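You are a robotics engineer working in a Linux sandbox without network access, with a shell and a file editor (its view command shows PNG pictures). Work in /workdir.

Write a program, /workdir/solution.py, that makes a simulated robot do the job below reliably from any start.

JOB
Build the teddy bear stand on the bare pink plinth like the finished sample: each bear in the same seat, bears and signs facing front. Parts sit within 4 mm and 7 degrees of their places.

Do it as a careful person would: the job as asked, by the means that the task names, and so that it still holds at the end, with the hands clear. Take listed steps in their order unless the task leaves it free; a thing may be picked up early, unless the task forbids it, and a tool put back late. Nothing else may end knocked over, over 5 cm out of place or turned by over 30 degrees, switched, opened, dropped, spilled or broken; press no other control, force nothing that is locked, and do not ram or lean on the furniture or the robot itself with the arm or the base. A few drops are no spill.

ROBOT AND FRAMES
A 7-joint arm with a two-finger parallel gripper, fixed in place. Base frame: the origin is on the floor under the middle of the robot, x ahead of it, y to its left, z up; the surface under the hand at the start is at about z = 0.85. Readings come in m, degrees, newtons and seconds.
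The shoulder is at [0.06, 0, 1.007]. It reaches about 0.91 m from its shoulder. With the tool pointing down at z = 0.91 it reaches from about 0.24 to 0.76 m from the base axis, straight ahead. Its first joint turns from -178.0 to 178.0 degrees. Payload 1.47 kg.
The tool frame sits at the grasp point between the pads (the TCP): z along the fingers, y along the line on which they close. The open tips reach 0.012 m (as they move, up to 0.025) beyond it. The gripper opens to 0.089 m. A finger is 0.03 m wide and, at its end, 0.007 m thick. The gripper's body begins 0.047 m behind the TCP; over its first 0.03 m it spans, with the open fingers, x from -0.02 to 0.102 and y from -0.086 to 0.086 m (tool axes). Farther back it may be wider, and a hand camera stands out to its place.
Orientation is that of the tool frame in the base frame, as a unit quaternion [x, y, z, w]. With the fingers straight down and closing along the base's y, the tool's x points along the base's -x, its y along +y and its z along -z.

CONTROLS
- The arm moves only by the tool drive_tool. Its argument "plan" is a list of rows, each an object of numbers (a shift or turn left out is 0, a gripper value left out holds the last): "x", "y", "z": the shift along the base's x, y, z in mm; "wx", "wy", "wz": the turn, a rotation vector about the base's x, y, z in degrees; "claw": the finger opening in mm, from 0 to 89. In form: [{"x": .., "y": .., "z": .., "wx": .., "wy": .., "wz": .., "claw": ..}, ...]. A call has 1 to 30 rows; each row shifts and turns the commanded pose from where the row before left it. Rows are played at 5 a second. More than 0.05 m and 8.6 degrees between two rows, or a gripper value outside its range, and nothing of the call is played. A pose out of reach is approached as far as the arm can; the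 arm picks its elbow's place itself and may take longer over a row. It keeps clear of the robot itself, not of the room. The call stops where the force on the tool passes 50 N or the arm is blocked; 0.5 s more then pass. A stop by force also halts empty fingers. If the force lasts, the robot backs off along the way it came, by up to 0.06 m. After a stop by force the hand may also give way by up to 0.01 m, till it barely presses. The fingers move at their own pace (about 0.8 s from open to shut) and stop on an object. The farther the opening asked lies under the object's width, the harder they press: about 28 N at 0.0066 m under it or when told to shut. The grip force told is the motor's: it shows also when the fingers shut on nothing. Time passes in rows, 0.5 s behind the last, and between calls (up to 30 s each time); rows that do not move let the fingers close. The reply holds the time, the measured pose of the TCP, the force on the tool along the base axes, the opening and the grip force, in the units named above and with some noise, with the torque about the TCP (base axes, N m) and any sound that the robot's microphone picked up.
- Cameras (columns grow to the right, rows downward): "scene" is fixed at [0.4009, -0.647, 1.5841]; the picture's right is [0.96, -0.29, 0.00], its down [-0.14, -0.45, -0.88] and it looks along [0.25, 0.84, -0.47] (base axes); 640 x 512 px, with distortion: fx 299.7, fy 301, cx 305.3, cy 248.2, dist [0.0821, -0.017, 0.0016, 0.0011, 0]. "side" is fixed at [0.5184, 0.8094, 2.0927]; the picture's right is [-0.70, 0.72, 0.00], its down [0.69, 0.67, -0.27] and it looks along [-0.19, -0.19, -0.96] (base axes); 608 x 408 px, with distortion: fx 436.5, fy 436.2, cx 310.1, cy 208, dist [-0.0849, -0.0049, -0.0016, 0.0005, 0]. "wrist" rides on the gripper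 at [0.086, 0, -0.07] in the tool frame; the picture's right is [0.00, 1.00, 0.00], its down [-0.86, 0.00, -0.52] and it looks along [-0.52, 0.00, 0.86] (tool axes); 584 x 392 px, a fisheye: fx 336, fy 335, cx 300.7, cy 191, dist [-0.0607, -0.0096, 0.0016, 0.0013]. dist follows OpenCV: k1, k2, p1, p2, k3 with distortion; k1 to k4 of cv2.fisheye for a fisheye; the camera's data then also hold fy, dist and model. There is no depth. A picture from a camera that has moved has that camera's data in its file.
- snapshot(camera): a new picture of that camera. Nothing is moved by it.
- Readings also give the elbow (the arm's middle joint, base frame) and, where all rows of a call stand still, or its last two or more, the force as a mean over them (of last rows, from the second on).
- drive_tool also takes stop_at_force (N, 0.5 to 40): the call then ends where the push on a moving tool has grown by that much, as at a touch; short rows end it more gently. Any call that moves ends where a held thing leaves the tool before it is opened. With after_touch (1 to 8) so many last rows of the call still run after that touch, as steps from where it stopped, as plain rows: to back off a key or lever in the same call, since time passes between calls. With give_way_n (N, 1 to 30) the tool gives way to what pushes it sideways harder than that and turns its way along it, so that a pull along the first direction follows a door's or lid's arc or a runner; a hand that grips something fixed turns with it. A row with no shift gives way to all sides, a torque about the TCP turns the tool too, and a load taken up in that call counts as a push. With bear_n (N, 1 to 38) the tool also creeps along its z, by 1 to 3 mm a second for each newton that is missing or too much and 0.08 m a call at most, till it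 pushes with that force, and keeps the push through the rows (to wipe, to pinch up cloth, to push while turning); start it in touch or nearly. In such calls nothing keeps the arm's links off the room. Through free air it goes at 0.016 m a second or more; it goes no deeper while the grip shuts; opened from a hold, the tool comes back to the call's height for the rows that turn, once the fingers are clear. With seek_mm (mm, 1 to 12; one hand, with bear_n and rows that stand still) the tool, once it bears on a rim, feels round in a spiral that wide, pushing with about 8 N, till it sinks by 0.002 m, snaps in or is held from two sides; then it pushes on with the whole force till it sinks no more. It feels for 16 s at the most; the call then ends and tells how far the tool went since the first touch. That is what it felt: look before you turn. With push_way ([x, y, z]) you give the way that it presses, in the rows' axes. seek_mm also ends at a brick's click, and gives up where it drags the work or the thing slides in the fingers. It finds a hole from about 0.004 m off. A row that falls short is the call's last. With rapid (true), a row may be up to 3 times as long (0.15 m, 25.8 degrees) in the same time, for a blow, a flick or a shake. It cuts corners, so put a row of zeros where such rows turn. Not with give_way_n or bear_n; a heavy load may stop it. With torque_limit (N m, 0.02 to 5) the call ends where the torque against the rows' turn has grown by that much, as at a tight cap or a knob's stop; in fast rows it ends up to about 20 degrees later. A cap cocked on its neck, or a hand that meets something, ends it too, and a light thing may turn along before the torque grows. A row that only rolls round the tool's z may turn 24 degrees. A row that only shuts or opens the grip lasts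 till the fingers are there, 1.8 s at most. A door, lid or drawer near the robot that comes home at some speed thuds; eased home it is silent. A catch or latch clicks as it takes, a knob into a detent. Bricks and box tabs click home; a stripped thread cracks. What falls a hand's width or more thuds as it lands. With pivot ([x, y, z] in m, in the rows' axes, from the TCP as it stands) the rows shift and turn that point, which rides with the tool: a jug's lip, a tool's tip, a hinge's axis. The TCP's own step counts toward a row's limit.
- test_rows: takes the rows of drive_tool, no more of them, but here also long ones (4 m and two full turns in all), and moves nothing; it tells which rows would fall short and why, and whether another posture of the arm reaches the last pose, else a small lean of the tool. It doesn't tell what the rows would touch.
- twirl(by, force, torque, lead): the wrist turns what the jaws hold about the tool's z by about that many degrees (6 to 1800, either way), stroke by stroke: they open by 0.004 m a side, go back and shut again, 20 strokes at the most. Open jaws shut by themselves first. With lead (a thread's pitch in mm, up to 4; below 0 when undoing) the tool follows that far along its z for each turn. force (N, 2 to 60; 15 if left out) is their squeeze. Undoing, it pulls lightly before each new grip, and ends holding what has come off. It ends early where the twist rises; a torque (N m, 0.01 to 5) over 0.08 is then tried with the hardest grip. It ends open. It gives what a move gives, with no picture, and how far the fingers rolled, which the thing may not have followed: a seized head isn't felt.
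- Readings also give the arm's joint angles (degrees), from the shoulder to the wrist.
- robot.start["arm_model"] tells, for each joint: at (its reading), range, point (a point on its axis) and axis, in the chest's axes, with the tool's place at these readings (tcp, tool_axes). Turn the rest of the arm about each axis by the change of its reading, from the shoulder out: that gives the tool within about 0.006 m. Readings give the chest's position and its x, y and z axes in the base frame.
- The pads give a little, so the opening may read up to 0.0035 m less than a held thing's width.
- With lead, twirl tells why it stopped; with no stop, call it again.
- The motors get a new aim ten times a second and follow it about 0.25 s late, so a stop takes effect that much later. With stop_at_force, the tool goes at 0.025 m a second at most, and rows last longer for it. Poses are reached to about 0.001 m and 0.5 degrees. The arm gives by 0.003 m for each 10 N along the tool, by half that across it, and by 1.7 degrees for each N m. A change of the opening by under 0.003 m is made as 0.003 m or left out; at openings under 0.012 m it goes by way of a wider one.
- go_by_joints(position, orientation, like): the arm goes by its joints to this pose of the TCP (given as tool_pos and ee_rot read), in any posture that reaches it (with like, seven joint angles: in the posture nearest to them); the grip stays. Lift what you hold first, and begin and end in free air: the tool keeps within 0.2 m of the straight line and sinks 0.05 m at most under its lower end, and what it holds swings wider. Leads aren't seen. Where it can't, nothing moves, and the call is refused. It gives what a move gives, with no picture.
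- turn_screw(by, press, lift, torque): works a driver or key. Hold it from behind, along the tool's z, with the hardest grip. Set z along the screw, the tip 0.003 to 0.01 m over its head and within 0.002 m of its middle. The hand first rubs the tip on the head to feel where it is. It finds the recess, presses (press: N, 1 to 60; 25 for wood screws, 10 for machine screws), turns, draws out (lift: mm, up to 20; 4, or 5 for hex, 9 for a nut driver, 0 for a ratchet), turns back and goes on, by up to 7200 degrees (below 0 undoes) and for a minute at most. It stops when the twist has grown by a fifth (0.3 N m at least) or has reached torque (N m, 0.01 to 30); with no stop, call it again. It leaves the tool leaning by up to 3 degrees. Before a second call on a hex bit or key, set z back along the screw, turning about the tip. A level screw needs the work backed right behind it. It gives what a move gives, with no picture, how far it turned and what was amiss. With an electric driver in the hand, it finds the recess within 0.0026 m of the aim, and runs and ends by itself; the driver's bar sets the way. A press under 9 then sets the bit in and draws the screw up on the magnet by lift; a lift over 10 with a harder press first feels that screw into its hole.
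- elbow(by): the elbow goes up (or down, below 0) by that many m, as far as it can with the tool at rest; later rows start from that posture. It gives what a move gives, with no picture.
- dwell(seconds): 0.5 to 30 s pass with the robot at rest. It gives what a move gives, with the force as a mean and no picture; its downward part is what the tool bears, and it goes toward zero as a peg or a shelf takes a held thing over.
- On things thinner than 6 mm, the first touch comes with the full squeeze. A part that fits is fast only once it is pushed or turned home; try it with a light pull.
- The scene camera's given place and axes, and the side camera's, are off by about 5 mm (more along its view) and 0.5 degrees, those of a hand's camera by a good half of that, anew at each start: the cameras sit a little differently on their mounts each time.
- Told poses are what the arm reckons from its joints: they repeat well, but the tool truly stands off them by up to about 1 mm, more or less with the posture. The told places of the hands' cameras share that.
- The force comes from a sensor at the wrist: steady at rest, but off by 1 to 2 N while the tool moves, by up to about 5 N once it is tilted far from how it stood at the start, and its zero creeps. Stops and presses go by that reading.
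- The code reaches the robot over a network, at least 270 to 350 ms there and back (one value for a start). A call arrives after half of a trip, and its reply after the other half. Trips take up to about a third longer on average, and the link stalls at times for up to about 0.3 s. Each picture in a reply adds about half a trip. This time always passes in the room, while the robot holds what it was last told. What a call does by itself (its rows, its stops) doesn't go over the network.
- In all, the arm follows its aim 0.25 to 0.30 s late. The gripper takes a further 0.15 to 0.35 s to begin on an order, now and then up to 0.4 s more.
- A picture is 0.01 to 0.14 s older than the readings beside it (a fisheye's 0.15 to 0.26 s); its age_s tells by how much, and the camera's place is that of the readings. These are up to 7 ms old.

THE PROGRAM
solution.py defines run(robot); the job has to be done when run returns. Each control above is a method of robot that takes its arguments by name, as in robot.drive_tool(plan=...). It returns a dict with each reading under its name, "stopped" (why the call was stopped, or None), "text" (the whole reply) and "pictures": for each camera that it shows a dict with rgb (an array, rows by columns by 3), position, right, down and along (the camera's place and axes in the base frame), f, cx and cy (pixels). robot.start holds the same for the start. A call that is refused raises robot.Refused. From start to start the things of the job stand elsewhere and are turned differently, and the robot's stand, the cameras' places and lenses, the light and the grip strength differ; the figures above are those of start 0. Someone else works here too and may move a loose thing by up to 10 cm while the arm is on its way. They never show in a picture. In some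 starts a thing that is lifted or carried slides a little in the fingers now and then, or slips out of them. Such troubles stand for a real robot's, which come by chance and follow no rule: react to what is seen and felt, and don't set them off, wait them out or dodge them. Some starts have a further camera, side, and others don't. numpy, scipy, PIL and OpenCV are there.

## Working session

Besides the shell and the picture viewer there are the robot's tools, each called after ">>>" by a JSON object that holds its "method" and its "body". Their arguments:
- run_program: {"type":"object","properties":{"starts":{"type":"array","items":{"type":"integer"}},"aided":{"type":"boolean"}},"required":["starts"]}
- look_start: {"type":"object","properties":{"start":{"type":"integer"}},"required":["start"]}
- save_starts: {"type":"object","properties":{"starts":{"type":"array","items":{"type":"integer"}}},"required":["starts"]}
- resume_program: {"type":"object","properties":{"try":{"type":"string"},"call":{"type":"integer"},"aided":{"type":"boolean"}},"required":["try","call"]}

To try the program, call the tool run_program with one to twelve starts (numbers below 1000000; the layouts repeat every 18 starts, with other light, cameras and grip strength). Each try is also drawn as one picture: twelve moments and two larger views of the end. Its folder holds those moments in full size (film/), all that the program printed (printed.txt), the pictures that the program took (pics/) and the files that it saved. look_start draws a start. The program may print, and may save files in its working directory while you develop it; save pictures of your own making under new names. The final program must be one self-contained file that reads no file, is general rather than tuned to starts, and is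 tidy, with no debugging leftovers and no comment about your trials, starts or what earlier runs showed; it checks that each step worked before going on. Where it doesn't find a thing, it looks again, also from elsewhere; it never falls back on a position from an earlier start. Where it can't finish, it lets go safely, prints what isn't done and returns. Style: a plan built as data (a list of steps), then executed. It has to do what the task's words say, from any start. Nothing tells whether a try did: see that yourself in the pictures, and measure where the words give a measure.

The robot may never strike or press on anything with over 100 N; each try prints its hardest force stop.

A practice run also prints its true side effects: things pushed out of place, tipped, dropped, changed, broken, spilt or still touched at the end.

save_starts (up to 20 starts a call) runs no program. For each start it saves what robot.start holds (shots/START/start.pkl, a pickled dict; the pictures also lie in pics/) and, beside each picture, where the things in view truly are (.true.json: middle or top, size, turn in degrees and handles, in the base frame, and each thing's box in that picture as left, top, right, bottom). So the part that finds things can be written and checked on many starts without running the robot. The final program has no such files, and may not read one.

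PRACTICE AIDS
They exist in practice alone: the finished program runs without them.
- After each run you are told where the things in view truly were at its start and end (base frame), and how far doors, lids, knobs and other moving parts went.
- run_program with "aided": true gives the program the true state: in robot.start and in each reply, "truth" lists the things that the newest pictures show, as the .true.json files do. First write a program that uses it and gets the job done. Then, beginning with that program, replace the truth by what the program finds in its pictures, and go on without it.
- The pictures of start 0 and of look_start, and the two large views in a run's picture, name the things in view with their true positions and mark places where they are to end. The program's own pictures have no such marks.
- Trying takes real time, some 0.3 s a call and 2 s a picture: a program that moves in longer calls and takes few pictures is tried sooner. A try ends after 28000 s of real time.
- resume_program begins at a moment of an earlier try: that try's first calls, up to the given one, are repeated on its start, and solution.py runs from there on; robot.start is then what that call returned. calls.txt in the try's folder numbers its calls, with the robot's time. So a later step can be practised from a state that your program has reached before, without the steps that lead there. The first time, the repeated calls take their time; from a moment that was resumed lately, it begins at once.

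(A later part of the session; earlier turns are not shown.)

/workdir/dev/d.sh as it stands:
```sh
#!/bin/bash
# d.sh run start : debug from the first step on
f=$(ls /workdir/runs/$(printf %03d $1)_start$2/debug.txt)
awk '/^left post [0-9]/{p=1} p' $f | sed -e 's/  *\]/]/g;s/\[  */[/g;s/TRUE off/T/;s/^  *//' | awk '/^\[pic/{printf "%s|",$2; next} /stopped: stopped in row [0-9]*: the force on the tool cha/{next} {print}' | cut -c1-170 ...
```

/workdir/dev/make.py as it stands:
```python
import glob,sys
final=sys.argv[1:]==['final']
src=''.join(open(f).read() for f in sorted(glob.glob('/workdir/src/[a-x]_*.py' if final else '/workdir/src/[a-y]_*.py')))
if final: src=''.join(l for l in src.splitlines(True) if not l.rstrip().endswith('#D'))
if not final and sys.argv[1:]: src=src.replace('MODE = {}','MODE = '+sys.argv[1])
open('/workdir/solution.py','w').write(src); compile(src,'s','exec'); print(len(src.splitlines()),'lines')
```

```bash
cd /workdir && cat src/c_vision.py; cat dev/ed.py; python dev/make.py
```

```text
# ---------------------------------------------------------------- seeing

# Colour relative to the table's, and the least and most of it that light and shade leave.
PALETTE = {
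    'table': ((1, 1, 1), 0.55, 1.3), 'white': ((0.94, 0.96, 1.07), 0.6, 1.5),
    'plinth': ((1.03, 0.5, 0.7), 0.5, 1.25), 'rose': ((1.21, 1.03, 1.22), 0.7, 1.2),
    'red': ((0.75, 0.26, 0.32), 0.5, 1.5), 'pink': ((0.9, 0.66, 0.82), 0.55, 1.35),
    'yellow': ((0.81, 0.72, 0.4), 0.55, 1.4), 'purple': ((0.55, 0.45, 0.78), 0.5, 1.5),
    'brown': ((0.55, 0.41, 0.33), 0.5, 1.4), 'lemon': ((1.1, 1.01, 0.18), 0.5, 1.3), 'stick': ((0.95, 0.92, 0.98), 0.5, 1.4),
    'berry': ((0.78, 0.39, 0.52), 0.5, 1.4),
    'wood': ((0.81, 0.69, 0.53), 0.65, 1.3), 'hole': ((0.42, 0.41, 0.41), 0.4, 1.6),
    'socket': ((0.36, 0.17, 0.23), 0.3, 1.6), 'dark': ((0.3, 0.26, 0.22), 0, 1.3),
    'floor': ((0.29, 0.31, 0.36), 0.2, 1.9),
}
EVEN = 0.3  # a fit to a paint that speaks neither for nor against it
RESTING = np.array([10 * MM, 10 * MM, 0.3 * MM, 0.1 * DEG, 0.1 * DEG, 20 * DEG])  # how far a pose may be off
FREE = np.array([10 * MM] * 3 + [10 * DEG] * 3)


def tool_pose(reading):
    return frame(Rotation.from_quat(reading['ee_rot']).as_matrix(), reading['tool_pos'])


class Camera:
    """What all wrist pictures share: the lens, the colour cast and how the camera sits on its mount."""

    def __init__(self, picture):
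        self.focal = np.array([picture['f'], picture['fy']])
        self.middle = np.array([picture['cx'], picture['cy']])
        self.bend = np.r_[picture['dist'][3::-1], 1]
        self.mount = np.eye(4)
        self.seats, self.tints = [], []
        self.level = 170.0

    @staticmethod
    def told(picture):
        axes = np.array([picture['right'], picture['down'], picture['along']]).T
        return frame(Rotation.from_matrix(axes).as_matrix(), picture['position'])

    @property
    def seat(self):
        """The camera's told pose in the tool frame."""
        return twist(np.median(self.seats, axis=0))

    def project(self, points):
        off = np.hypot(points[..., 0], points[..., 1]) + 1e-12
        angle = np.minimum(np.arctan2(off, points[..., 2]), 1.6)
        return points[..., :2] * (angle * np.polyval(self.bend, angle ** 2) / off)[..., None] * self.focal + self.middle

    def white(self, rgb):
        """The table's colour in this picture. The first pictures that show much of it settle its tint."""
        pixels = rgb[::3, ::3].reshape(-1, 3) + 1.0
        light = pixels.mean(1)
        tint = pixels / light[:, None]
        pale = (tint.min(1) > 0.55 * tint.max(1)) & (light > max(60, np.median(light))) & (pixels.max(1) < 252)
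        if not self.tints or (len(self.tints) < 9 and pale.mean() > 0.25):
            self.tints.append(np.median(tint[pale] if pale.any() else tint, axis=0))
        cast = np.median(self.tints, axis=0)
        table = (np.abs(tint - cast).max(1) < 0.03) & (light > 60)
        if table.mean() > 0.03:
            self.level = np.percentile(light[table], 60)
        return (cast * self.level).astype(np.float32)


class View:
    """One wrist picture."""

    def __init__(self, camera, picture, reading):
        self.camera, self.rgb, self.told = camera, picture['rgb'], camera.told(picture)
        seat = inv(tool_pose(reading)) @ self.told
        camera.seats.append(np.r_[seat[:3, 3], rotvec(seat[:3, :3])])
        self.tool = self.told @ inv(camera.seat)
        self.white = camera.white(self.rgb)
        self.shade = 0.45 if self.tool[2, 3] < TABLE + 0.25 else 1  # what a hand this low leaves of the light
        self.maps = {}
        hidden = np.zeros(self.rgb.shape[:2], np.uint8)
        for corners in fingers(reading['opening']).at(self.tool).corners():
            cv2.fillConvexPoly(hidden, cv2.convexHull(self.project(corners).astype(np.int32)), 1)
        hidden[[0, -12]], hidden[-12:], hidden[:, [0, -1]] = 1, 1, 1
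        self.open = cv2.dilate(hidden, np.ones((11, 11), np.uint8)) == 0

    @property
    def pose(self):
        return self.told @ self.camera.mount

    @property
    def eye(self):
        return self.pose[:3, 3]

    def project(self, points):
        return self.camera.project(apply(inv(self.pose), points))

    def pick(self, image, pixels):
        """The image's values at these pixels; its border stands for what lies outside."""
        rows, columns = image.shape[:2]
        return image[np.clip(pixels[..., 1] + 0.5, 0, rows - 1).astype(int),
                     np.clip(pixels[..., 0] + 0.5, 0, columns - 1).astype(int)]

    def shows(self, points):
        return self.pick(self.open, self.project(points))

    def like(self, paint):
        """For each pixel, from 0 to 1, how well it fits the paint."""
        if paint not in self.maps:
            colour, least, most = PALETTE[paint]
            colour = np.float32(colour)
            seen = cv2.GaussianBlur(self.rgb.astype(np.float32), (0, 0), 0.7)
            sound = (seen < 250).astype(np.float32)
            seen /= self.white
            burnt = cv2.split((1 - sound) * seen / colour)
            amount = (sound * seen) @ colour / (sound @ colour ** 2 + 1e-6)
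            amount = np.clip(np.max([amount, *burnt], axis=0), least * self.shade, most)
            miss = seen - np.minimum(amount[..., None] * colour, 255 / self.white)
            paler = np.float32(unit(1 - colour * colour.sum() / (colour @ colour)))
            gloss = (miss @ paler) ** 2
            far = ((miss * miss) @ np.ones(3, np.float32) - gloss) / 0.03 ** 2 + gloss / (0.025 + 0.22 * colour.std()) ** 2
            fit = 1 / (1 + (far / 2) ** 2)
            if paint == 'white':
                fit *= fit / (fit + self.like('table') / 2 + 1e-3)
            self.maps[paint] = np.where(self.open, fit, EVEN).astype(np.float16)
        return self.maps[paint]

    def contour(self, shape):
        """Visible outline points, their pixels and outward normals, pixels a metre outwards, and paints."""
        eye = self.eye
        pixel = np.linalg.norm(shape.centre[0] - eye) / self.camera.focal[0]
        points, tangents, pieces = shape.outline(eye, 2.2 * pixel)
        out = np.cross(unit(tangents), unit(points - eye))
        spaced = np.diff(np.cumsum(np.linalg.norm(out, axis=1)).astype(int), prepend=0) > 0
        points, tangents, pieces, out = points[spaced], tangents[spaced], pieces[spaced], unit(out[spaced])
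        out *= np.sign(((points - shape.centre[pieces]) * out).sum(1))[:, None]
        inner, _ = shape.cast(eye, points - 0.6 * pixel * out - eye)
        outer, depth = shape.cast(eye, points + 0.9 * pixel * out - eye)
        paints = np.r_[shape.paint, ['air']]
        pixels = self.project(points)
        keep = (inner == pieces) & (paints[outer] != paints[pieces]) & (depth > 0.98) & self.pick(self.open, pixels)
        points, pixels, out = points[keep], pixels[keep], out[keep]
        normals = unit(self.project(points + 1e-4 * unit(tangents[keep])) - pixels)[:, ::-1] * [1, -1]
        gain = ((self.project(points + 1e-4 * out) - pixels) * normals).sum(1) / 1e-4
        return points, pixels, normals * np.sign(gain)[:, None], out * np.abs(gain)[:, None], paints[pieces[keep]]

    def edges(self, pixels, normals, paints, reach):
        """How far along each normal the paint's edge lies, and how clear that edge is (0 to 1)."""
        steps = np.arange(-reach - 2, reach + 2.1, 0.5)
        lines = (pixels[:, None] + steps[:, None] * normals[:, None]).astype(np.float32)
        side = np.float32(normals[:, None, ::-1] * [1, -1])
        image = self.rgb.astype(np.float32)
        tones = sum(cv2.remap(image, lines + k * side, None, cv2.INTER_LINEAR) for k in (-1, 0, 1)) / 3 / self.white
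        slope = np.gradient(tones, axis=1) * 2
        sharp = np.linalg.norm(2 * slope - slope.mean(2, keepdims=True), axis=2)
        inside = np.zeros_like(sharp)
        for paint in set(paints):
            k = paints == paint
            inside[k] = self.pick(self.like(paint), lines[k] - 2 * normals[k, None])
        merit = np.sqrt(sharp) * (0.35 + inside) * np.exp(-0.5 * (steps / reach) ** 2) * self.pick(self.open, lines)
        merit[:, 1:-1] *= (sharp[:, 1:-1] >= sharp[:, :-2]) & (sharp[:, 1:-1] >= sharp[:, 2:])
        best, row = merit[:, 4:-4].argmax(1) + 4, np.arange(len(pixels))
        window = best[:, None] + np.arange(-4, 5)
        rise = np.gradient(tones ** 2.2, axis=1)
        weight = (rise[row[:, None], window] * rise[row, best][:, None]).sum(2)
        weight = np.maximum(weight - 0.25 * weight.max(1, keepdims=True), 0) + 1e-12
        clear = np.clip(sharp[row, best] / 0.03 - 0.5, 0, 1) * (merit[row, best] > 0)
        return (weight * steps[window]).sum(1) / weight.sum(1), clear * np.clip(0.3 + 2 * inside[row, best], 0, 1)


def fit(shape, pose, views, slack=RESTING, about=None, hiding=None, reaches=(5, 4, 3, 2, 2), mount=False):
    """Moves the pose till the shape's outline lies on the pictures' edges, and with mount the camera too.

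    slack tells how far the pose may be off, along and round the axes of the frame about (else the base's).
    Gives the pose and the share of the outline that lies on an edge.
    """
    about = frame(origin=pose[:3, 3]) if about is None else about
    camera, local, share = views[0].camera, inv(about) @ pose, 0
    slack = np.r_[slack, [4 * MM] * 3 + [0.5 * DEG] * 3 if mount else [1e-9] * 6]
    moved = np.zeros(12)
    for reach in reaches:
        placed = shape.at(about @ local)
        rows, misses, clears, weights, bounds = [], [], [], [], []
        for view in views:
            points, pixels, normals, gain, paints = view.contour(placed + hiding if hiding else placed)
            if len(points) < 5:
                continue
            miss, clear = view.edges(pixels, normals, paints, reach)
            rows.append(np.hstack([sign * part @ axes[:3, :3] for sign, axes in ((1, about), (-1, view.pose))
                                   for part in (gain, np.cross(points - axes[:3, 3], gain))]))
            misses.append(miss)
            clears.append(clear)
            weights.append(clear * min(1, 40 / len(miss)))
            bounds.append(np.hypot(0.5, 0.4 * MM * np.linalg.norm(gain, axis=1)))
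        if not rows:
            return pose, 0
        rows, misses, clears, weights, bounds = map(np.concatenate, (rows, misses, clears, weights, bounds))
        step = np.zeros(12)
        for _ in range(6):
            weight = weights / bounds ** 2 / (1 + ((misses - rows @ step) / np.maximum(bounds, reach / 2 - 0.5)) ** 2)
            step = np.linalg.solve(rows.T * weight @ rows + np.diag(slack ** -2),
                                   rows.T * weight @ misses - moved / slack ** 2)
        moved += step
        about = about @ twist(step[:6])
        camera.mount = camera.mount @ twist(step[6:])
        share = np.mean(clears * (np.abs(misses - rows @ step) < 1.3 * bounds))
    return trued(about @ local), share


def resemblance(shape, view, shifts, hiding=None):
    """How well the picture's colours fit the shape, from -1 to 1, at each of these shifts of it."""
    corners = shape.corners().reshape(-1, 3)
    middle, size = (corners.min(0) + corners.max(0)) / 2, np.linalg.norm(np.ptp(corners, axis=0))
    across = np.linalg.svd((middle - view.eye)[None])[2][1:]
    line = np.linspace(-0.55, 0.55, 40) * size
    points = middle + lattice(line, line) @ across
    pieces, depth = shape.cast(view.eye, points - view.eye)
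    solid = pieces >= 0
    ring = ndimage.binary_dilation(solid.reshape(40, 40), iterations=2).ravel() & ~solid
    if hiding:
        solid &= depth < hiding.cast(view.eye, points - view.eye)[1] + 1e-3
    paints = np.where(solid, shape.paint[pieces], '')
    areas = [(paint, paints == paint, np.sqrt((paints == paint).sum())) for paint in set(paints) - {''}]
    total = sum(weight for _, _, weight in areas) + 1e-9
    pixels, moves = view.project(points), view.project(middle + shifts) - view.project(middle)
    score = np.zeros(len(shifts))
    for paint, area, weight in areas + [(shape.paint[0], ring, -0.6 * total)]:
        fits = view.pick(view.like(paint), pixels[area] + moves[:, None])
        score += (fits.mean(1, dtype=np.float32) - EVEN) * weight / total
    return score / 0.88


def match(shape, poses, views, shifts=np.zeros((1, 3)), hiding=None):
    """The best of these poses at the best of these shifts, and its resemblance."""
    scores = np.array([np.mean([resemblance(shape.at(pose), view, shifts, hiding) for view in views], 0) for pose in poses])
    i, j = np.unravel_index(scores.argmax(), scores.shape)
    return shifted(poses[i], shifts[j]), scores[i, j]


def slides(radius, count=6):
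    line = np.linspace(-radius, radius, 2 * count + 1)
    return lattice(line, line, [0])


def turns(pose, angles):
    return [frame(euler(z=angle) @ pose[:3, :3], pose[:3, 3]) for angle in angles]


def chart(paint, points, views):
    """For each point, how well the pictures that show it agree on this paint there."""
    votes, voters = np.zeros(len(points)), np.zeros(len(points))
    for view in views:
        near = np.flatnonzero(np.abs(points - view.eye).max(1) < 0.7)
        pixels = view.project(points[near])
        seen = view.pick(view.open, pixels)
        votes[near] += view.pick(view.like(paint), pixels) * seen
        voters[near] += seen
    return votes / (voters + 0.5)


def blobs(paint, height, size, views):
    """Places over the table with a patch of this paint, about this size, at this height; the clearest first."""
    cell = max(4 * MM, size / 4)
    line = (np.arange(4 * int(0.55 / cell)) + 0.5) * cell - 1.1
    ground = lattice(line[1::4], line[1::4], [TABLE])
    coarse = (chart('table', ground, views) + chart('plinth', ground, views) / 2).reshape(len(line) // 4, -1)
    top = np.kron(ndimage.gaussian_filter(coarse, (0.03 + size) / cell / 4), np.ones((4, 4)))
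    points, patch = lattice(line, line, [height]), np.zeros_like(top)
    patch[top > 0.02] = chart(paint, points[top.ravel() > 0.02], views)
    score = ndimage.gaussian_filter(patch, size / cell) - ndimage.gaussian_filter(patch, 2.5 * size / cell)
    peaks = np.flatnonzero((score == ndimage.maximum_filter(score, int(3 * size / cell))) & (score > 0.02) & (top > 0.1))
    return points[peaks[np.argsort(-score.ravel()[peaks])]]


def sub(f,a,b):
    s=open(f).read(); assert s.count(a)==1,(f,a,s.count(a)); open(f,'w').write(s.replace(a,b))
def cut(f,a,b,new):
    s=open(f).read(); i=s.index(a); j=s.index(b,i) if b else len(s); open(f,'w').write(s[:i]+new+s[j:])
G,M,V,S,E,F,Y=['/workdir/src/'+n+'.py' for n in 'a_geometry b_models c_vision d_scene e_motion f_builder y_debug'.split()]
1809 lines
```

>>> {"method": "run_program", "body": {"starts": [0,3,5,7,8,12], "aided": true}}

```text
start 0: the program ran to its end; ended at 683 s after 400 calls; force stops 0; side effects: none; picture: runs/027_start0/film.png
truly, at the start (base frame, m): bear stand plinth middle [0.286, 0.435, 0.863], turned -49.0 degrees; short post middle [0.338, 0.719, 0.887], turned 58.0 degrees; short post middle [0.355, 0.565, 0.887], turned 158.0 degrees; tall post middle [0.092, 0.643, 0.92], turned -45.0 degrees; long step middle [0.028, 0.578, 0.856], turned -49.0 degrees; square step middle [0.674, 0.068, 0.856], turned 59.0 degrees; heart sign middle [0.169, 0.651, 0.936], turned -45.0 degrees; sale sign middle [0.101, 0.719, 0.943], turned -45.0 degrees; pocket bear middle [0.538, 0.075, 0.887], turned -31.0 degrees; pocket bear middle [0.572, 0.277, 0.887], turned -25.0 degrees; pocket bear middle [0.367, 0.237, 0.887], turned -29.0 degrees; pocket bear middle [0.627, 0.182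, 0.887], turned -53.0 degrees; pocket bear middle [0.454, 0.196, 0.887], turned -79.0 degrees; pocket bear middle [0.507, 0.349, 0.887], turned -26.0 degrees; little teddy bear middle [0.539, 0.495, 0.907]; little teddy bear middle [0.671, 0.378, 0.907]
truly, at the end (base frame, m): bear stand plinth middle [0.286, 0.435, 0.863], turned -49.0 degrees; short post middle [0.344, 0.374, 0.895], turned 131.0 degrees; short post middle [0.233, 0.503, 0.895], turned 131.0 degrees; tall post middle [0.336, 0.478, 0.922], turned -49.0 degrees; long step middle [0.289, 0.438, 0.927], turned -49.0 degrees; square step middle [0.336, 0.479, 0.982], turned 131.0 degrees; heart sign middle [0.274, 0.558, 0.938], turned -49.0 degrees; sale sign middle [0.406, 0.407, 0.945], turned -49.0 degrees; pocket bear middle [0.335, 0.478, 1.025], turned -49.0 degrees; pocket bear middle [0.263, 0.465, 0.97], turned -49.0 degrees; pocket bear middle [0.313, 0.408, 0.97], turned -49.0 degrees; pocket bear middle [0.188, 0.456, 0.913], turned -49.0 degrees; pocket bear middle [0.24, 0.395, 0.913], turned -49.0 degrees; pocket bear middle [0.292, 0.334, 0.913], turned -49.0 degrees; post holder middle [0.112, 0.662, 0.862], turned -45.0 degrees; little teddy bear middle [0.539, 0.495, 0.907]
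The stand is built.
cpu 66 pics 133 None

start 3: the program ran to its end; ended at 673 s after 365 calls; force stops 0; side effects: none; picture: runs/027_start3/film.png
truly, at the start (base frame, m): bear stand plinth middle [0.385, 0.401, 0.863], turned -45.0 degrees; short post middle [0.343, 0.689, 0.887], turned 169.0 degrees; short post middle [0.098, 0.524, 0.887], turned -35.0 degrees; tall post middle [0.215, 0.608, 0.92], turned -52.0 degrees; long step middle [0.154, 0.55, 0.856], turned -44.0 degrees; square step middle [0.744, 0.013, 0.856], turned -134.0 degrees; heart sign middle [0.292, 0.607, 0.936], turned -52.0 degrees; sale sign middle [0.232, 0.682, 0.943], turned -52.0 degrees; pocket bear middle [0.633, 0.074, 0.887], turned -28.0 degrees; pocket bear middle [0.651, 0.216, 0.887], turned -41.0 degrees; pocket bear middle [0.488, 0.199, 0.887], turned -26.0 degrees; pocket bear middle [0.768, 0.14, 0.887], turned -80.0 degrees; pocket bear middle [0.554, 0.128, 0.887], turned -55.0 degrees; pocket bear middle [0.608, 0.321, 0.887], turned -42.0 degrees; little teddy bear middle [0.645, 0.46, 0.907]; post holder middle [0.237, 0.625, 0.862], turned -52.0 degrees
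truly, at the end (base frame, m): bear stand plinth middle [0.385, 0.401, 0.863], turned -45.0 degrees; short post middle [0.448, 0.344, 0.895], turned 136.0 degrees; short post middle [0.328, 0.465, 0.895], turned -45.0 degrees; tall post middle [0.432, 0.448, 0.922], turned -45.0 degrees; long step middle [0.388, 0.404, 0.927], turned -45.0 degrees; square step middle [0.432, 0.449, 0.982], turned -45.0 degrees; heart sign middle [0.365, 0.523, 0.938], turned -45.0 degrees; sale sign middle [0.507, 0.381, 0.945], turned -44.0 degrees; pocket bear middle [0.431, 0.447, 1.025], turned -45.0 degrees; pocket bear middle [0.36, 0.431, 0.97], turned -45.0 degrees; pocket bear middle [0.414, 0.376, 0.97], turned -45.0 degrees; pocket bear middle [0.286, 0.415, 0.913], turned -45.0 degrees; pocket bear middle [0.343, 0.359, 0.913], turned -45.0 degrees; pocket bear middle [0.399, 0.302, 0.913], turned -45.0 degrees; post holder middle [0.237, 0.625, 0.862], turned -52.0 degrees; little teddy bear middle [0.645, 0.46, 0.907]
The stand is built.
cpu 97 pics 121 None

start 5: the program ran to its end; ended at 837 s after 444 calls; force stops 0; side effects: none; picture: runs/027_start5/film.png
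truly, at the start (base frame, m): bear stand plinth middle [0.277, 0.427, 0.863], turned -50.0 degrees; short post middle [0.031, 0.786, 0.887], turned 35.0 degrees; short post middle [0.287, 0.647, 0.887], turned -157.0 degrees; tall post middle [0.124, 0.653, 0.92], turned -45.0 degrees; long step middle [0.038, 0.599, 0.856], turned 146.0 degrees; square step middle [0.626, 0.025, 0.856], turned -108.0 degrees; heart sign middle [0.201, 0.661, 0.936], turned -45.0 degrees; sale sign middle [0.133, 0.729, 0.943], turned -45.0 degrees; pocket bear middle [0.535, 0.071, 0.887], turned -34.0 degrees; pocket bear middle [0.532, 0.256, 0.887], turned -47.0 degrees; pocket bear middle [0.398, 0.231, 0.887], turned -26.0 degrees; pocket bear middle [0.605, 0.206, 0.887], turned 142.0 degrees; pocket bear middle [0.454, 0.17, 0.887], turned -41.0 degrees; pocket bear middle [0.506, 0.357, 0.887], turned -65.0 degrees; little teddy bear middle [0.539, 0.495, 0.907]; little teddy bear middle [0.671, 0.378, 0.907]
truly, at the end (base frame, m): bear stand plinth middle [0.277, 0.427, 0.863], turned -50.0 degrees; short post middle [0.226, 0.495, 0.895], turned 40.0 degrees; short post middle [0.334, 0.364, 0.895], turned 130.0 degrees; tall post middle [0.328, 0.469, 0.922], turned -50.0 degrees; long step middle [0.28, 0.429, 0.927], turned 130.0 degrees; square step middle [0.328, 0.469, 0.982], turned -50.0 degrees; heart sign middle [0.268, 0.55, 0.938], turned -50.0 degrees; sale sign middle [0.396, 0.396, 0.945], turned -50.0 degrees; pocket bear middle [0.327, 0.469, 1.025], turned -50.0 degrees; pocket bear middle [0.255, 0.458, 0.97], turned -50.0 degrees; pocket bear middle [0.304, 0.4, 0.97], turned -50.0 degrees; pocket bear middle [0.179, 0.449, 0.913], turned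 -51.0 degrees; pocket bear middle [0.23, 0.388, 0.913], turned -50.0 degrees; pocket bear middle [0.281, 0.326, 0.913], turned -50.0 degrees; post holder middle [0.144, 0.673, 0.862], turned -45.0 degrees; little teddy bear middle [0.539, 0.495, 0.907]
The stand is built.
cpu 108 pics 145 None

start 7: the program ran to its end; ended at 1011 s after 464 calls; force stops 0; side effects: none; picture: runs/027_start7/film.png
truly, at the start (base frame, m): bear stand plinth middle [0.384, 0.334, 0.863], turned -137.0 degrees; short post middle [0.24, 0.374, 0.887], turned 49.0 degrees; short post middle [0.341, 0.522, 0.887], turned 106.0 degrees; tall post middle [0.203, 0.586, 0.92], turned -49.0 degrees; long step middle [0.137, 0.488, 0.856], turned -50.0 degrees; square step middle [0.811, 0.171, 0.856], turned 28.0 degrees; heart sign middle [0.28, 0.589, 0.936], turned -49.0 degrees; sale sign middle [0.217, 0.661, 0.943], turned -49.0 degrees; pocket bear middle [0.675, -0.027, 0.887], turned -36.0 degrees; pocket bear middle [0.673, 0.172, 0.887], turned -88.0 degrees; pocket bear middle [0.483, 0.173, 0.887], turned -85.0 degrees; pocket bear middle [0.75, 0.045, 0.887], turned -62.0 degrees; pocket bear middle [0.625, 0.082, 0.887], turned -44.0 degrees; pocket bear middle [0.566, 0.228, 0.887], turned -78.0 degrees; little teddy bear middle [0.645, 0.389, 0.907]
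truly, at the end (base frame, m): bear stand plinth middle [0.384, 0.334, 0.863], turned -137.0 degrees; short post middle [0.324, 0.274, 0.895], turned 43.0 degrees; short post middle [0.449, 0.39, 0.895], turned 43.0 degrees; tall post middle [0.343, 0.439, 0.884], turned -47.0 degrees; long step middle [0.386, 0.332, 0.927], turned -137.0 degrees; square step middle [0.811, 0.171, 0.856], turned 28.0 degrees; heart sign middle [0.506, 0.349, 0.938], turned -138.0 degrees; sale sign middle [0.359, 0.214, 0.945], turned -137.0 degrees; pocket bear middle [0.675, -0.027, 0.887], turned -36.0 degrees; pocket bear middle [0.414, 0.357, 0.97], turned -138.0 degrees; pocket bear middle [0.358, 0.306, 0.97], turned -137.0 degrees; pocket bear middle [0.403, 0.433, 0.913], turned -139.0 degrees; pocket bear middle [0.342, 0.378, 0.913], turned -139.0 degrees; pocket bear middle [0.284, 0.325, 0.913], turned -138.0 degrees; post holder middle [0.225, 0.604, 0.862], turned -49.0 degrees; little teddy bear middle [0.645, 0.389, 0.907]
Not in place: tall post, square step, brown bear.
cpu 928 pics 151 None

start 8: the program ran to its end; ended at 693 s after 390 calls; force stops 0; side effects: none; picture: runs/027_start8/film.png
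truly, at the start (base frame, m): bear stand plinth middle [0.412, 0.345, 0.863], turned -43.0 degrees; short post middle [0.389, 0.579, 0.887], turned -50.0 degrees; short post middle [0.385, 0.64, 0.887], turned -112.0 degrees; tall post middle [0.229, 0.516, 0.92], turned -40.0 degrees; long step middle [0.151, 0.456, 0.856], turned -49.0 degrees; square step middle [0.762, -0.143, 0.856], turned 19.0 degrees; heart sign middle [0.304, 0.531, 0.936], turned -40.0 degrees; sale sign middle [0.231, 0.593, 0.943], turned -40.0 degrees; pocket bear middle [0.669, -0.037, 0.887], turned -10.0 degrees; pocket bear middle [0.663, 0.15, 0.887], turned -18.0 degrees; pocket bear middle [0.519, 0.147, 0.887], turned -25.0 degrees; pocket bear middle [0.786, 0.107, 0.887], turned -27.0 degrees; pocket bear middle [0.618, 0.047, 0.887], turned -78.0 degrees; pocket bear middle [0.602, 0.222, 0.887], turned -49.0 degrees
truly, at the end (base frame, m): bear stand plinth middle [0.412, 0.345, 0.863], turned -43.0 degrees; short post middle [0.477, 0.29, 0.895], turned -43.0 degrees; short post middle [0.352, 0.406, 0.895], turned -133.0 degrees; tall post middle [0.457, 0.393, 0.922], turned -43.0 degrees; long step middle [0.414, 0.348, 0.927], turned -43.0 degrees; square step middle [0.457, 0.394, 0.982], turned 47.0 degrees; heart sign middle [0.388, 0.466, 0.938], turned -43.0 degrees; sale sign middle [0.534, 0.329, 0.945], turned -43.0 degrees; pocket bear middle [0.456, 0.393, 1.025], turned -42.0 degrees; pocket bear middle [0.386, 0.374, 0.97], turned -43.0 degrees; pocket bear middle [0.442, 0.321, 0.97], turned -42.0 degrees; pocket bear middle [0.312, 0.355, 0.913], turned -43.0 degrees; pocket bear middle [0.37, 0.301, 0.913], turned -43.0 degrees; pocket bear middle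 [0.428, 0.246, 0.913], turned -42.0 degrees; post holder middle [0.247, 0.537, 0.862], turned -40.0 degrees; little teddy bear middle [0.645, 0.389, 0.907]
The stand is built.
cpu 105 pics 128 None

start 12: the program ran to its end; ended at 677 s after 381 calls; force stops 0; side effects: none; picture: runs/027_start12/film.png
truly, at the start (base frame, m): bear stand plinth middle [0.31, 0.428, 0.863], turned -42.0 degrees; short post middle [0.182, 0.553, 0.887], turned -74.0 degrees; short post middle [0.176, 0.725, 0.887], turned -83.0 degrees; tall post middle [0.112, 0.643, 0.92], turned -45.0 degrees; long step middle [0.045, 0.576, 0.856], turned -46.0 degrees; square step middle [0.704, 0.08, 0.856], turned 2.0 degrees; heart sign middle [0.189, 0.651, 0.936], turned -45.0 degrees; sale sign middle [0.121, 0.719, 0.943], turned -45.0 degrees; pocket bear middle [0.543, 0.099, 0.887], turned -37.0 degrees; pocket bear middle [0.565, 0.272, 0.887], turned -33.0 degrees; pocket bear middle [0.4, 0.236, 0.887], turned -24.0 degrees; pocket bear middle [0.664, 0.227, 0.887], turned -71.0 degrees; pocket bear middle [0.476, 0.191, 0.887], turned -51.0 degrees; pocket bear middle [0.457, 0.301, 0.887], turned -54.0 degrees; little teddy bear middle [0.671, 0.378, 0.907]; tester cap middle [0.785, 0.247, 0.951], turned -45.0 degrees
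truly, at the end (base frame, m): bear stand plinth middle [0.31, 0.428, 0.863], turned -42.0 degrees; short post middle [0.249, 0.488, 0.895], turned -132.0 degrees; short post middle [0.376, 0.374, 0.895], turned 138.0 degrees; tall post middle [0.354, 0.478, 0.922], turned -42.0 degrees; long step middle [0.312, 0.431, 0.927], turned -42.0 degrees; square step middle [0.354, 0.478, 0.982], turned 48.0 degrees; heart sign middle [0.283, 0.549, 0.938], turned -42.0 degrees; sale sign middle [0.432, 0.415, 0.945], turned -42.0 degrees; pocket bear middle [0.353, 0.476, 1.025], turned -42.0 degrees; pocket bear middle [0.283, 0.456, 0.97], turned -42.0 degrees; pocket bear middle [0.341, 0.405, 0.97], turned -42.0 degrees; pocket bear middle [0.21, 0.436, 0.913], turned -42.0 degrees; pocket bear middle [0.27, 0.382, 0.913], turned -41.0 degrees; pocket bear middle [0.33, 0.33, 0.913], turned -42.0 degrees; post holder middle [0.132, 0.662, 0.862], turned -45.0 degrees; little teddy bear middle [0.539, 0.495, 0.907]
The stand is built.
cpu 87 pics 125 None
```

```bash
cd /workdir && python dev/score.py 27 20; dev/d.sh 27 7 | tail -120
```

```text
027_start0 | worst 1.7mm 0deg | seated 14 plinth min 0.6 clock 682.3
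      held 0.24 0.78 | 0.25 0.97 SLID [ 0.6 -0.   0.5] [ 0.4  0.  -0.1] TRUE off [ 0.4 -0.5 -0.4] yaw 0.3 tilt 0
      square step: the square step has moved
      found square step 0.78 0.99 TRUE off [-0.2 -0.4 -1.4] yaw 0.5 tilt 0
027_start3 | worst 1.8mm 1deg | seated 13 plinth min 0.65 clock 672.7
027_start5 | worst 1.9mm 1deg | seated 22 plinth min 0.61 clock 836.4
      sale sign: the sale sign has moved
      sale sign: the sale sign is not where it was
      long step: the long step has moved
027_start7 | worst 418.7mm 67deg tall post(0, 65.5) 179.4mm 67deg square step(0, 65.5) 418.7mm 15deg pocket bear(0, 65.5) 90.9mm 1deg | seated 13 plinth min 0.69 clock 1010.4
      right post: stopped in row 8: the force on the tool changed by as much as was asked; the commanded pose now li
      found tall post 0.62 0.8 TRUE off [ 1.1 -0.2  0.9] yaw -0.8 tilt 0
      found right post 0.54 0.8 TRUE off [-1.5  1.  -1.5] yaw -1.9 tilt 0
      held 0.50 0.73 | 0.44 0.94 SLID [-1.2 -0.1 -0.7] [ 2.6  1.6 -2.1] TRUE off [-0.   0.2 -1.3] yaw -0.7 tilt 2
      [call 300 stopped: stopped in row 15: the held thing left the to]
      [call 300 ['heard: thud']]
      tall post: stopped in row 15: the held thing left the tool; the commanded pose is now the measured one
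      found tall post 0.38 0.81 TRUE off [-1.3  0.5  0.9] yaw -8.2 tilt 67
      sale sign: the sale sign is not where it was
      Not in place: tall post, square step, brown bear.
027_start8 | worst 1.7mm 1deg | seated 13 plinth min 0.66 clock 692.8
      white bear: the white bear is not as it was
      found white bear 0.47 0.57 TRUE off [ 0.9  0.5 -1.4] yaw 0.2 tilt 0
027_start12 | worst 1.4mm 1deg | seated 13 plinth min 0.62 clock 676.0
      held 0.16 0.67 | 0.34 0.80 SLID [11.8 -0.2 27.3] [ 0.2  2.3 -0.1] TRUE off [ 0.9 -2.2  4.2] yaw 0.5 tilt 0
      tall post: the tall post is not as it was
sale sign 634.4
route 0.015 1.13 0.008
109|check sale sign 0.11 0.68 moved 1.6 mm 0.9 deg T [0.2  0.  -1.7] yaw -0.2 tilt 0
sale sign: the sale sign is not where it was
110|111|112|plinth 0.79 [0.6 0.1 0.2] 0.06
check sale sign 0.34 0.65 moved 0.9 mm 0.5 deg T [-0.2  0.3 -1.3] yaw -0.5 tilt 0
check yellow bear 0.45 0.56 moved 1.8 mm 1.7 deg T [0.  -0.4 -1.3] yaw -0.1 tilt 0
check purple bear 0.63 0.65 moved 0.6 mm 0.0 deg T [0.9 -0.2 -1.3] yaw 0.9 tilt 0
check pink bear 0.65 0.6 moved 1.4 mm 0.2 deg T [1.1 -0.1 -1.3] yaw 0.7 tilt 0
check white bear 0.41 0.52 moved 0.6 mm 1.7 deg T [0.1 -0.4 -1.4] yaw -0.6 tilt 0
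grip sale sign 1.36 [0.012 0.012] lean [-32, -32] w 0.004 roll [96, 7] [0.358 0.215 0.857] True
sale sign 665.3
113|check sale sign 0.32 0.74 moved 0.7 mm 0.6 deg T [0.5  0.3 -1.3] yaw 0.0 tilt 0
route 0.0 1.13 0.01
114|check sale sign 0.51 0.85 moved 0.4 mm 0.2 deg T [0.5 -0.  -1.3] yaw -0.1 tilt 0
115|check sale sign 0.77 0.93 moved 1.2 mm 0.2 deg T [1.5 -0.7 -1.3] yaw 0.1 tilt 0
grip 0.0041 0.004 25.7 [-0.9, -0.6, 0.2]
route 0.015 1.066 0.01
116|plinth 0.88 [-0.  -1.7  0.1] 0.02
117|held 0.22 0.83 | 0.22 0.82 [0.3  0.6 -0.] [0.  0.1 0.1] T [-1.  -1.3 -0.9] yaw -0.3 tilt 0
plinth 0.91 [0.1 -0.1 -0.] 0.09
118|held 0.06 0.76 | 0.07 0.74 [0.3  0.7 -0.1] [0.  0.1 0.1] T [-1.5 -1.7 -1.7] yaw -0.3 tilt 1
plinth 0.84 [0.1 0.3 0.3] 0.11
seated -0.2 [-1.1, -1.1, 0.6]
119|check sale sign 0.27 0.86 moved 0.4 mm 0.1 deg T [-0.3 -0.6 -1.] yaw -0.3 tilt 0
no grip tall post 0.006
grip heart sign 0.85 [0.012 0.012] lean [0, 0] w 0.004 roll [62, 5] [0.506 0.349 0.857] True
heart sign 698.3
route 0.015 1.13 0.0073
120|check heart sign 0.46 0.51 moved 4.1 mm 0.7 deg T [3.2 -1.4  0.5] yaw -0.0 tilt 0
route 0.0 1.13 0.01
121|check heart sign 0.4 0.83 moved 4.0 mm 0.4 deg T [-0.4  0.4  0.5] yaw 0.4 tilt 0
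122|check heart sign 0.64 0.81 moved 0.4 mm 0.1 deg T [-0.3  0.1  0.5] yaw 0.3 tilt 0
grip 0.0041 0.004 25.1 [-0.4, 0.0, -0.3]
route 0.03 1.119 0.01
123|plinth 0.85 [-0.5  1.1 -0.2] 0.08
124|held 0.29 0.75 | 0.32 0.78 [-0.2  0.3  0.] [0.1 -0.   0.1] T [0.2 0.1 0.2] yaw -0.6 tilt 0
plinth 0.85 [-0.1 -0.1 -0.2] 0.03
125|held 0.25 0.77 | 0.24 0.81 [-0.3  0.4  0.1] [0.1 -0.1  0.2] T [0.6  0.1 -0.1] yaw 0.4 tilt 0
plinth 0.81 [0.2 -0.6 -0.] 0.03
seated 0.6 [-0.3, 0.1, 0.3]
126|check heart sign 0.56 0.81 moved 0.8 mm 0.3 deg T [-1.3 -0.2 -0.6] yaw 0.4 tilt 0
no grip tall post 0.006
no grip tall post 0.003
no grip tall post 0.003
no grip tall post 0.0005
final look 764.1
route 0.015 1.13 0.01
127|128|129|plinth 0.78 [-0.7  0.9 -0.] 0.06
check tall post 0.41 0.65 moved 1.0 mm 0.2 deg T [-0.6  0.2  0.2] yaw -7.9 tilt 67
check red bear 0.34 0.51 moved 1.3 mm 0.6 deg T [0.1 -0.4 -1.1] yaw 0.1 tilt 0
check yellow bear 0.38 0.51 moved 0.4 mm 0.5 deg T [-0.5 -0.6 -1.6] yaw -0.6 tilt 0
check purple bear 0.4 0.6 moved 0.4 mm 1.1 deg T [-0.2 -0.4 -1.6] yaw -0.1 tilt 0
check pink bear 0.49 0.59 moved 0.3 mm 0.1 deg T [0.5 -0.1 -1.5] yaw 0.7 tilt 0
130|131|132|plinth 0.78 [0.3 0.1 0.1] 0.02
check tall post 0.38 0.69 moved 0.3 mm 0.2 deg T [-0.5  0.2  0.2] yaw -8.1 tilt 67
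check sale sign 0.31 0.68 moved 0.3 mm 0.8 deg T [-0.6  0.6 -1.2] yaw -1.0 tilt 0
check heart sign 0.52 0.6 moved 0.6 mm 2.2 deg T [-1.1  0.9 -0.6] yaw 2.6 tilt 0
check red bear 0.39 0.51 moved 0.3 mm 0.3 deg T [0.5 -0.  -1.] yaw 0.4 tilt 0
check yellow bear 0.53 0.51 moved 0.6 mm 0.8 deg T [-0.1 -0.  -1.6] yaw 0.3 tilt 0
check pink bear 0.63 0.6 moved 0.3 mm 0.8 deg T [0.6  0.2 -1.4] yaw -0.1 tilt 0
check white bear 0.25 0.46 moved 0.5 mm 0.8 deg T [-0.1 -0.1 -1.2] yaw 0.4 tilt 0
no grip tall post 0.006
no grip tall post 0.003
no grip tall post 0.003
no grip tall post 0.0005
final look 826.4
133|134|135|plinth 0.77 [-0.2 -0.1 -0.2] 0.06
check tall post 0.41 0.61 moved 0.7 mm 0.1 deg T [-0.8  0.6 -0.3] yaw -7.9 tilt 67
check red bear 0.35 0.54 moved 0.5 mm 0.5 deg T [0.2 -0.6 -1.2] yaw -0.0 tilt 0
check yellow bear 0.4 0.45 moved 0.7 mm 1.7 deg T [-0.5 -0.8 -1.7] yaw -1.4 tilt 0
check purple bear 0.41 0.61 moved 0.4 mm 0.2 deg T [-0.3 -0.7 -2.] yaw -0.3 tilt 0
check pink bear 0.49 0.57 moved 0.5 mm 0.3 deg T [0.5 -0.2 -1.5] yaw 0.2 tilt 0
136|137|138|plinth 0.75 [0.3  0.1 -0.1] 0.04
check tall post 0.4 0.68 moved 0.4 mm 0.0 deg T [-0.5  0.3 -0.1] yaw -7.9 tilt 67
check sale sign 0.3 0.67 moved 0.4 mm 0.1 deg T [-0.3  0.5 -1.4] yaw -1.0 tilt 0
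check heart sign 0.52 0.59 moved 0.2 mm 0.2 deg T [-1.   0.8 -1.] yaw 2.4 tilt 0
check red bear 0.41 0.5 moved 0.5 mm 0.9 deg T [0.6 -0.  -1.3] yaw 0.9 tilt 0
check yellow bear 0.52 0.5 moved 0.5 mm 1.6 deg T [0.1 -0.2 -1.9] yaw 0.2 tilt 0
check pink bear 0.62 0.59 moved 0.5 mm 0.2 deg T [0.6  0.2 -1.7] yaw -0.0 tilt 0
check white bear 0.24 0.45 moved 0.3 mm 0.5 deg T [-0.  -0.1 -1.2] yaw -0.1 tilt 0
no grip tall post 0.006
no grip tall post 0.003
no grip tall post 0.003
no grip tall post 0.0005
final look 887.6
139|140|141|plinth 0.77 [-0.6 -0.2  0.] 0.08
check tall post 0.4 0.68 moved 0.5 mm 0.0 deg T [-1.   0.4 -0.3] yaw -7.9 tilt 67
check red bear 0.34 0.5 moved 0.4 mm 1.4 deg T [-0.1 -0.6 -1.5] yaw -0.6 tilt 0
check yellow bear 0.4 0.49 moved 0.3 mm 0.9 deg T [-0.8 -0.6 -1.9] yaw -0.8 tilt 0
check purple bear 0.39 0.6 moved 0.3 mm 0.5 deg T [-0.5 -0.8 -2.3] yaw 0.1 tilt 0
check pink bear 0.49 0.53 moved 0.4 mm 0.1 deg T [0.1 -0.3 -1.6] yaw 0.0 tilt 0
142|143|144|plinth 0.75 [0.7 -0.   0.2] 0.03
check tall post 0.38 0.64 moved 0.5 mm 0.1 deg T [-0.6  0.3  0.] yaw -7.8 tilt 67
check sale sign 0.31 0.69 moved 0.3 mm 0.0 deg T [-0.   0.5 -1.] yaw -1.0 tilt 0
check heart sign 0.52 0.61 moved 0.3 mm 0.1 deg T [-0.8  0.6 -0.8] yaw 2.5 tilt 0
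check red bear 0.39 0.51 moved 0.6 mm 2.1 deg T [1.  -0.2 -1.3] yaw 1.5 tilt 0
check yellow bear 0.53 0.51 moved 0.4 mm 1.1 deg T [0.1 -0.3 -1.6] yaw 0.3 tilt 0
check pink bear 0.62 0.6 moved 0.3 mm 0.1 deg T [0.7  0.  -1.4] yaw 0.0 tilt 0
check white bear 0.24 0.46 moved 0.2 mm 0.2 deg T [0.1 -0.2 -0.9] yaw 0.2 tilt 0
no grip tall post 0.006
no grip tall post 0.003
no grip tall post 0.003
no grip tall post 0.0005
final look 948.8
145|146|147|plinth 0.77 [-0.3  0.2  0.1] 0.05
check tall post 0.4 0.69 moved 0.5 mm 0.1 deg T [-0.7  0.6 -0.4] yaw -7.8 tilt 67
check red bear 0.35 0.55 moved 0.5 mm 0.9 deg T [0.3 -0.2 -1.2] yaw 0.6 tilt 0
check yellow bear 0.39 0.51 moved 0.5 mm 1.1 deg T [-0.6 -0.4 -1.6] yaw -0.8 tilt 0
check purple bear 0.4 0.6 moved 0.3 mm 0.1 deg T [-0.3 -0.4 -2.1] yaw 0.2 tilt 0
check pink bear 0.5 0.59 moved 0.2 mm 0.0 deg T [0.4  0.  -1.4] yaw 0.0 tilt 0
148|149|150|plinth 0.76 [0.1 -0.1 -0.1] 0.05
check tall post 0.39 0.62 moved 0.4 mm 0.1 deg T [-0.9  0.5 -0.1] yaw -7.7 tilt 67
check sale sign 0.29 0.68 moved 0.1 mm 0.1 deg T [-0.3  0.5 -1.1] yaw -0.8 tilt 0
check heart sign 0.52 0.6 moved 0.2 mm 0.2 deg T [-1.1  0.7 -0.8] yaw 2.3 tilt 0
check red bear 0.4 0.51 moved 0.4 mm 0.1 deg T [0.6 -0.1 -1.3] yaw 0.5 tilt 0
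check yellow bear 0.54 0.49 moved 0.6 mm 1.5 deg T [-0.  -0.1 -1.6] yaw 0.7 tilt 0
check pink bear 0.62 0.57 moved 0.3 mm 0.2 deg T [0.5  0.2 -1.5] yaw 0.3 tilt 0
check white bear 0.25 0.5 moved 0.1 mm 0.5 deg T [-0.2 -0.1 -0.9] yaw -0.3 tilt 0
Not in place: tall post, square step, brown bear.
```

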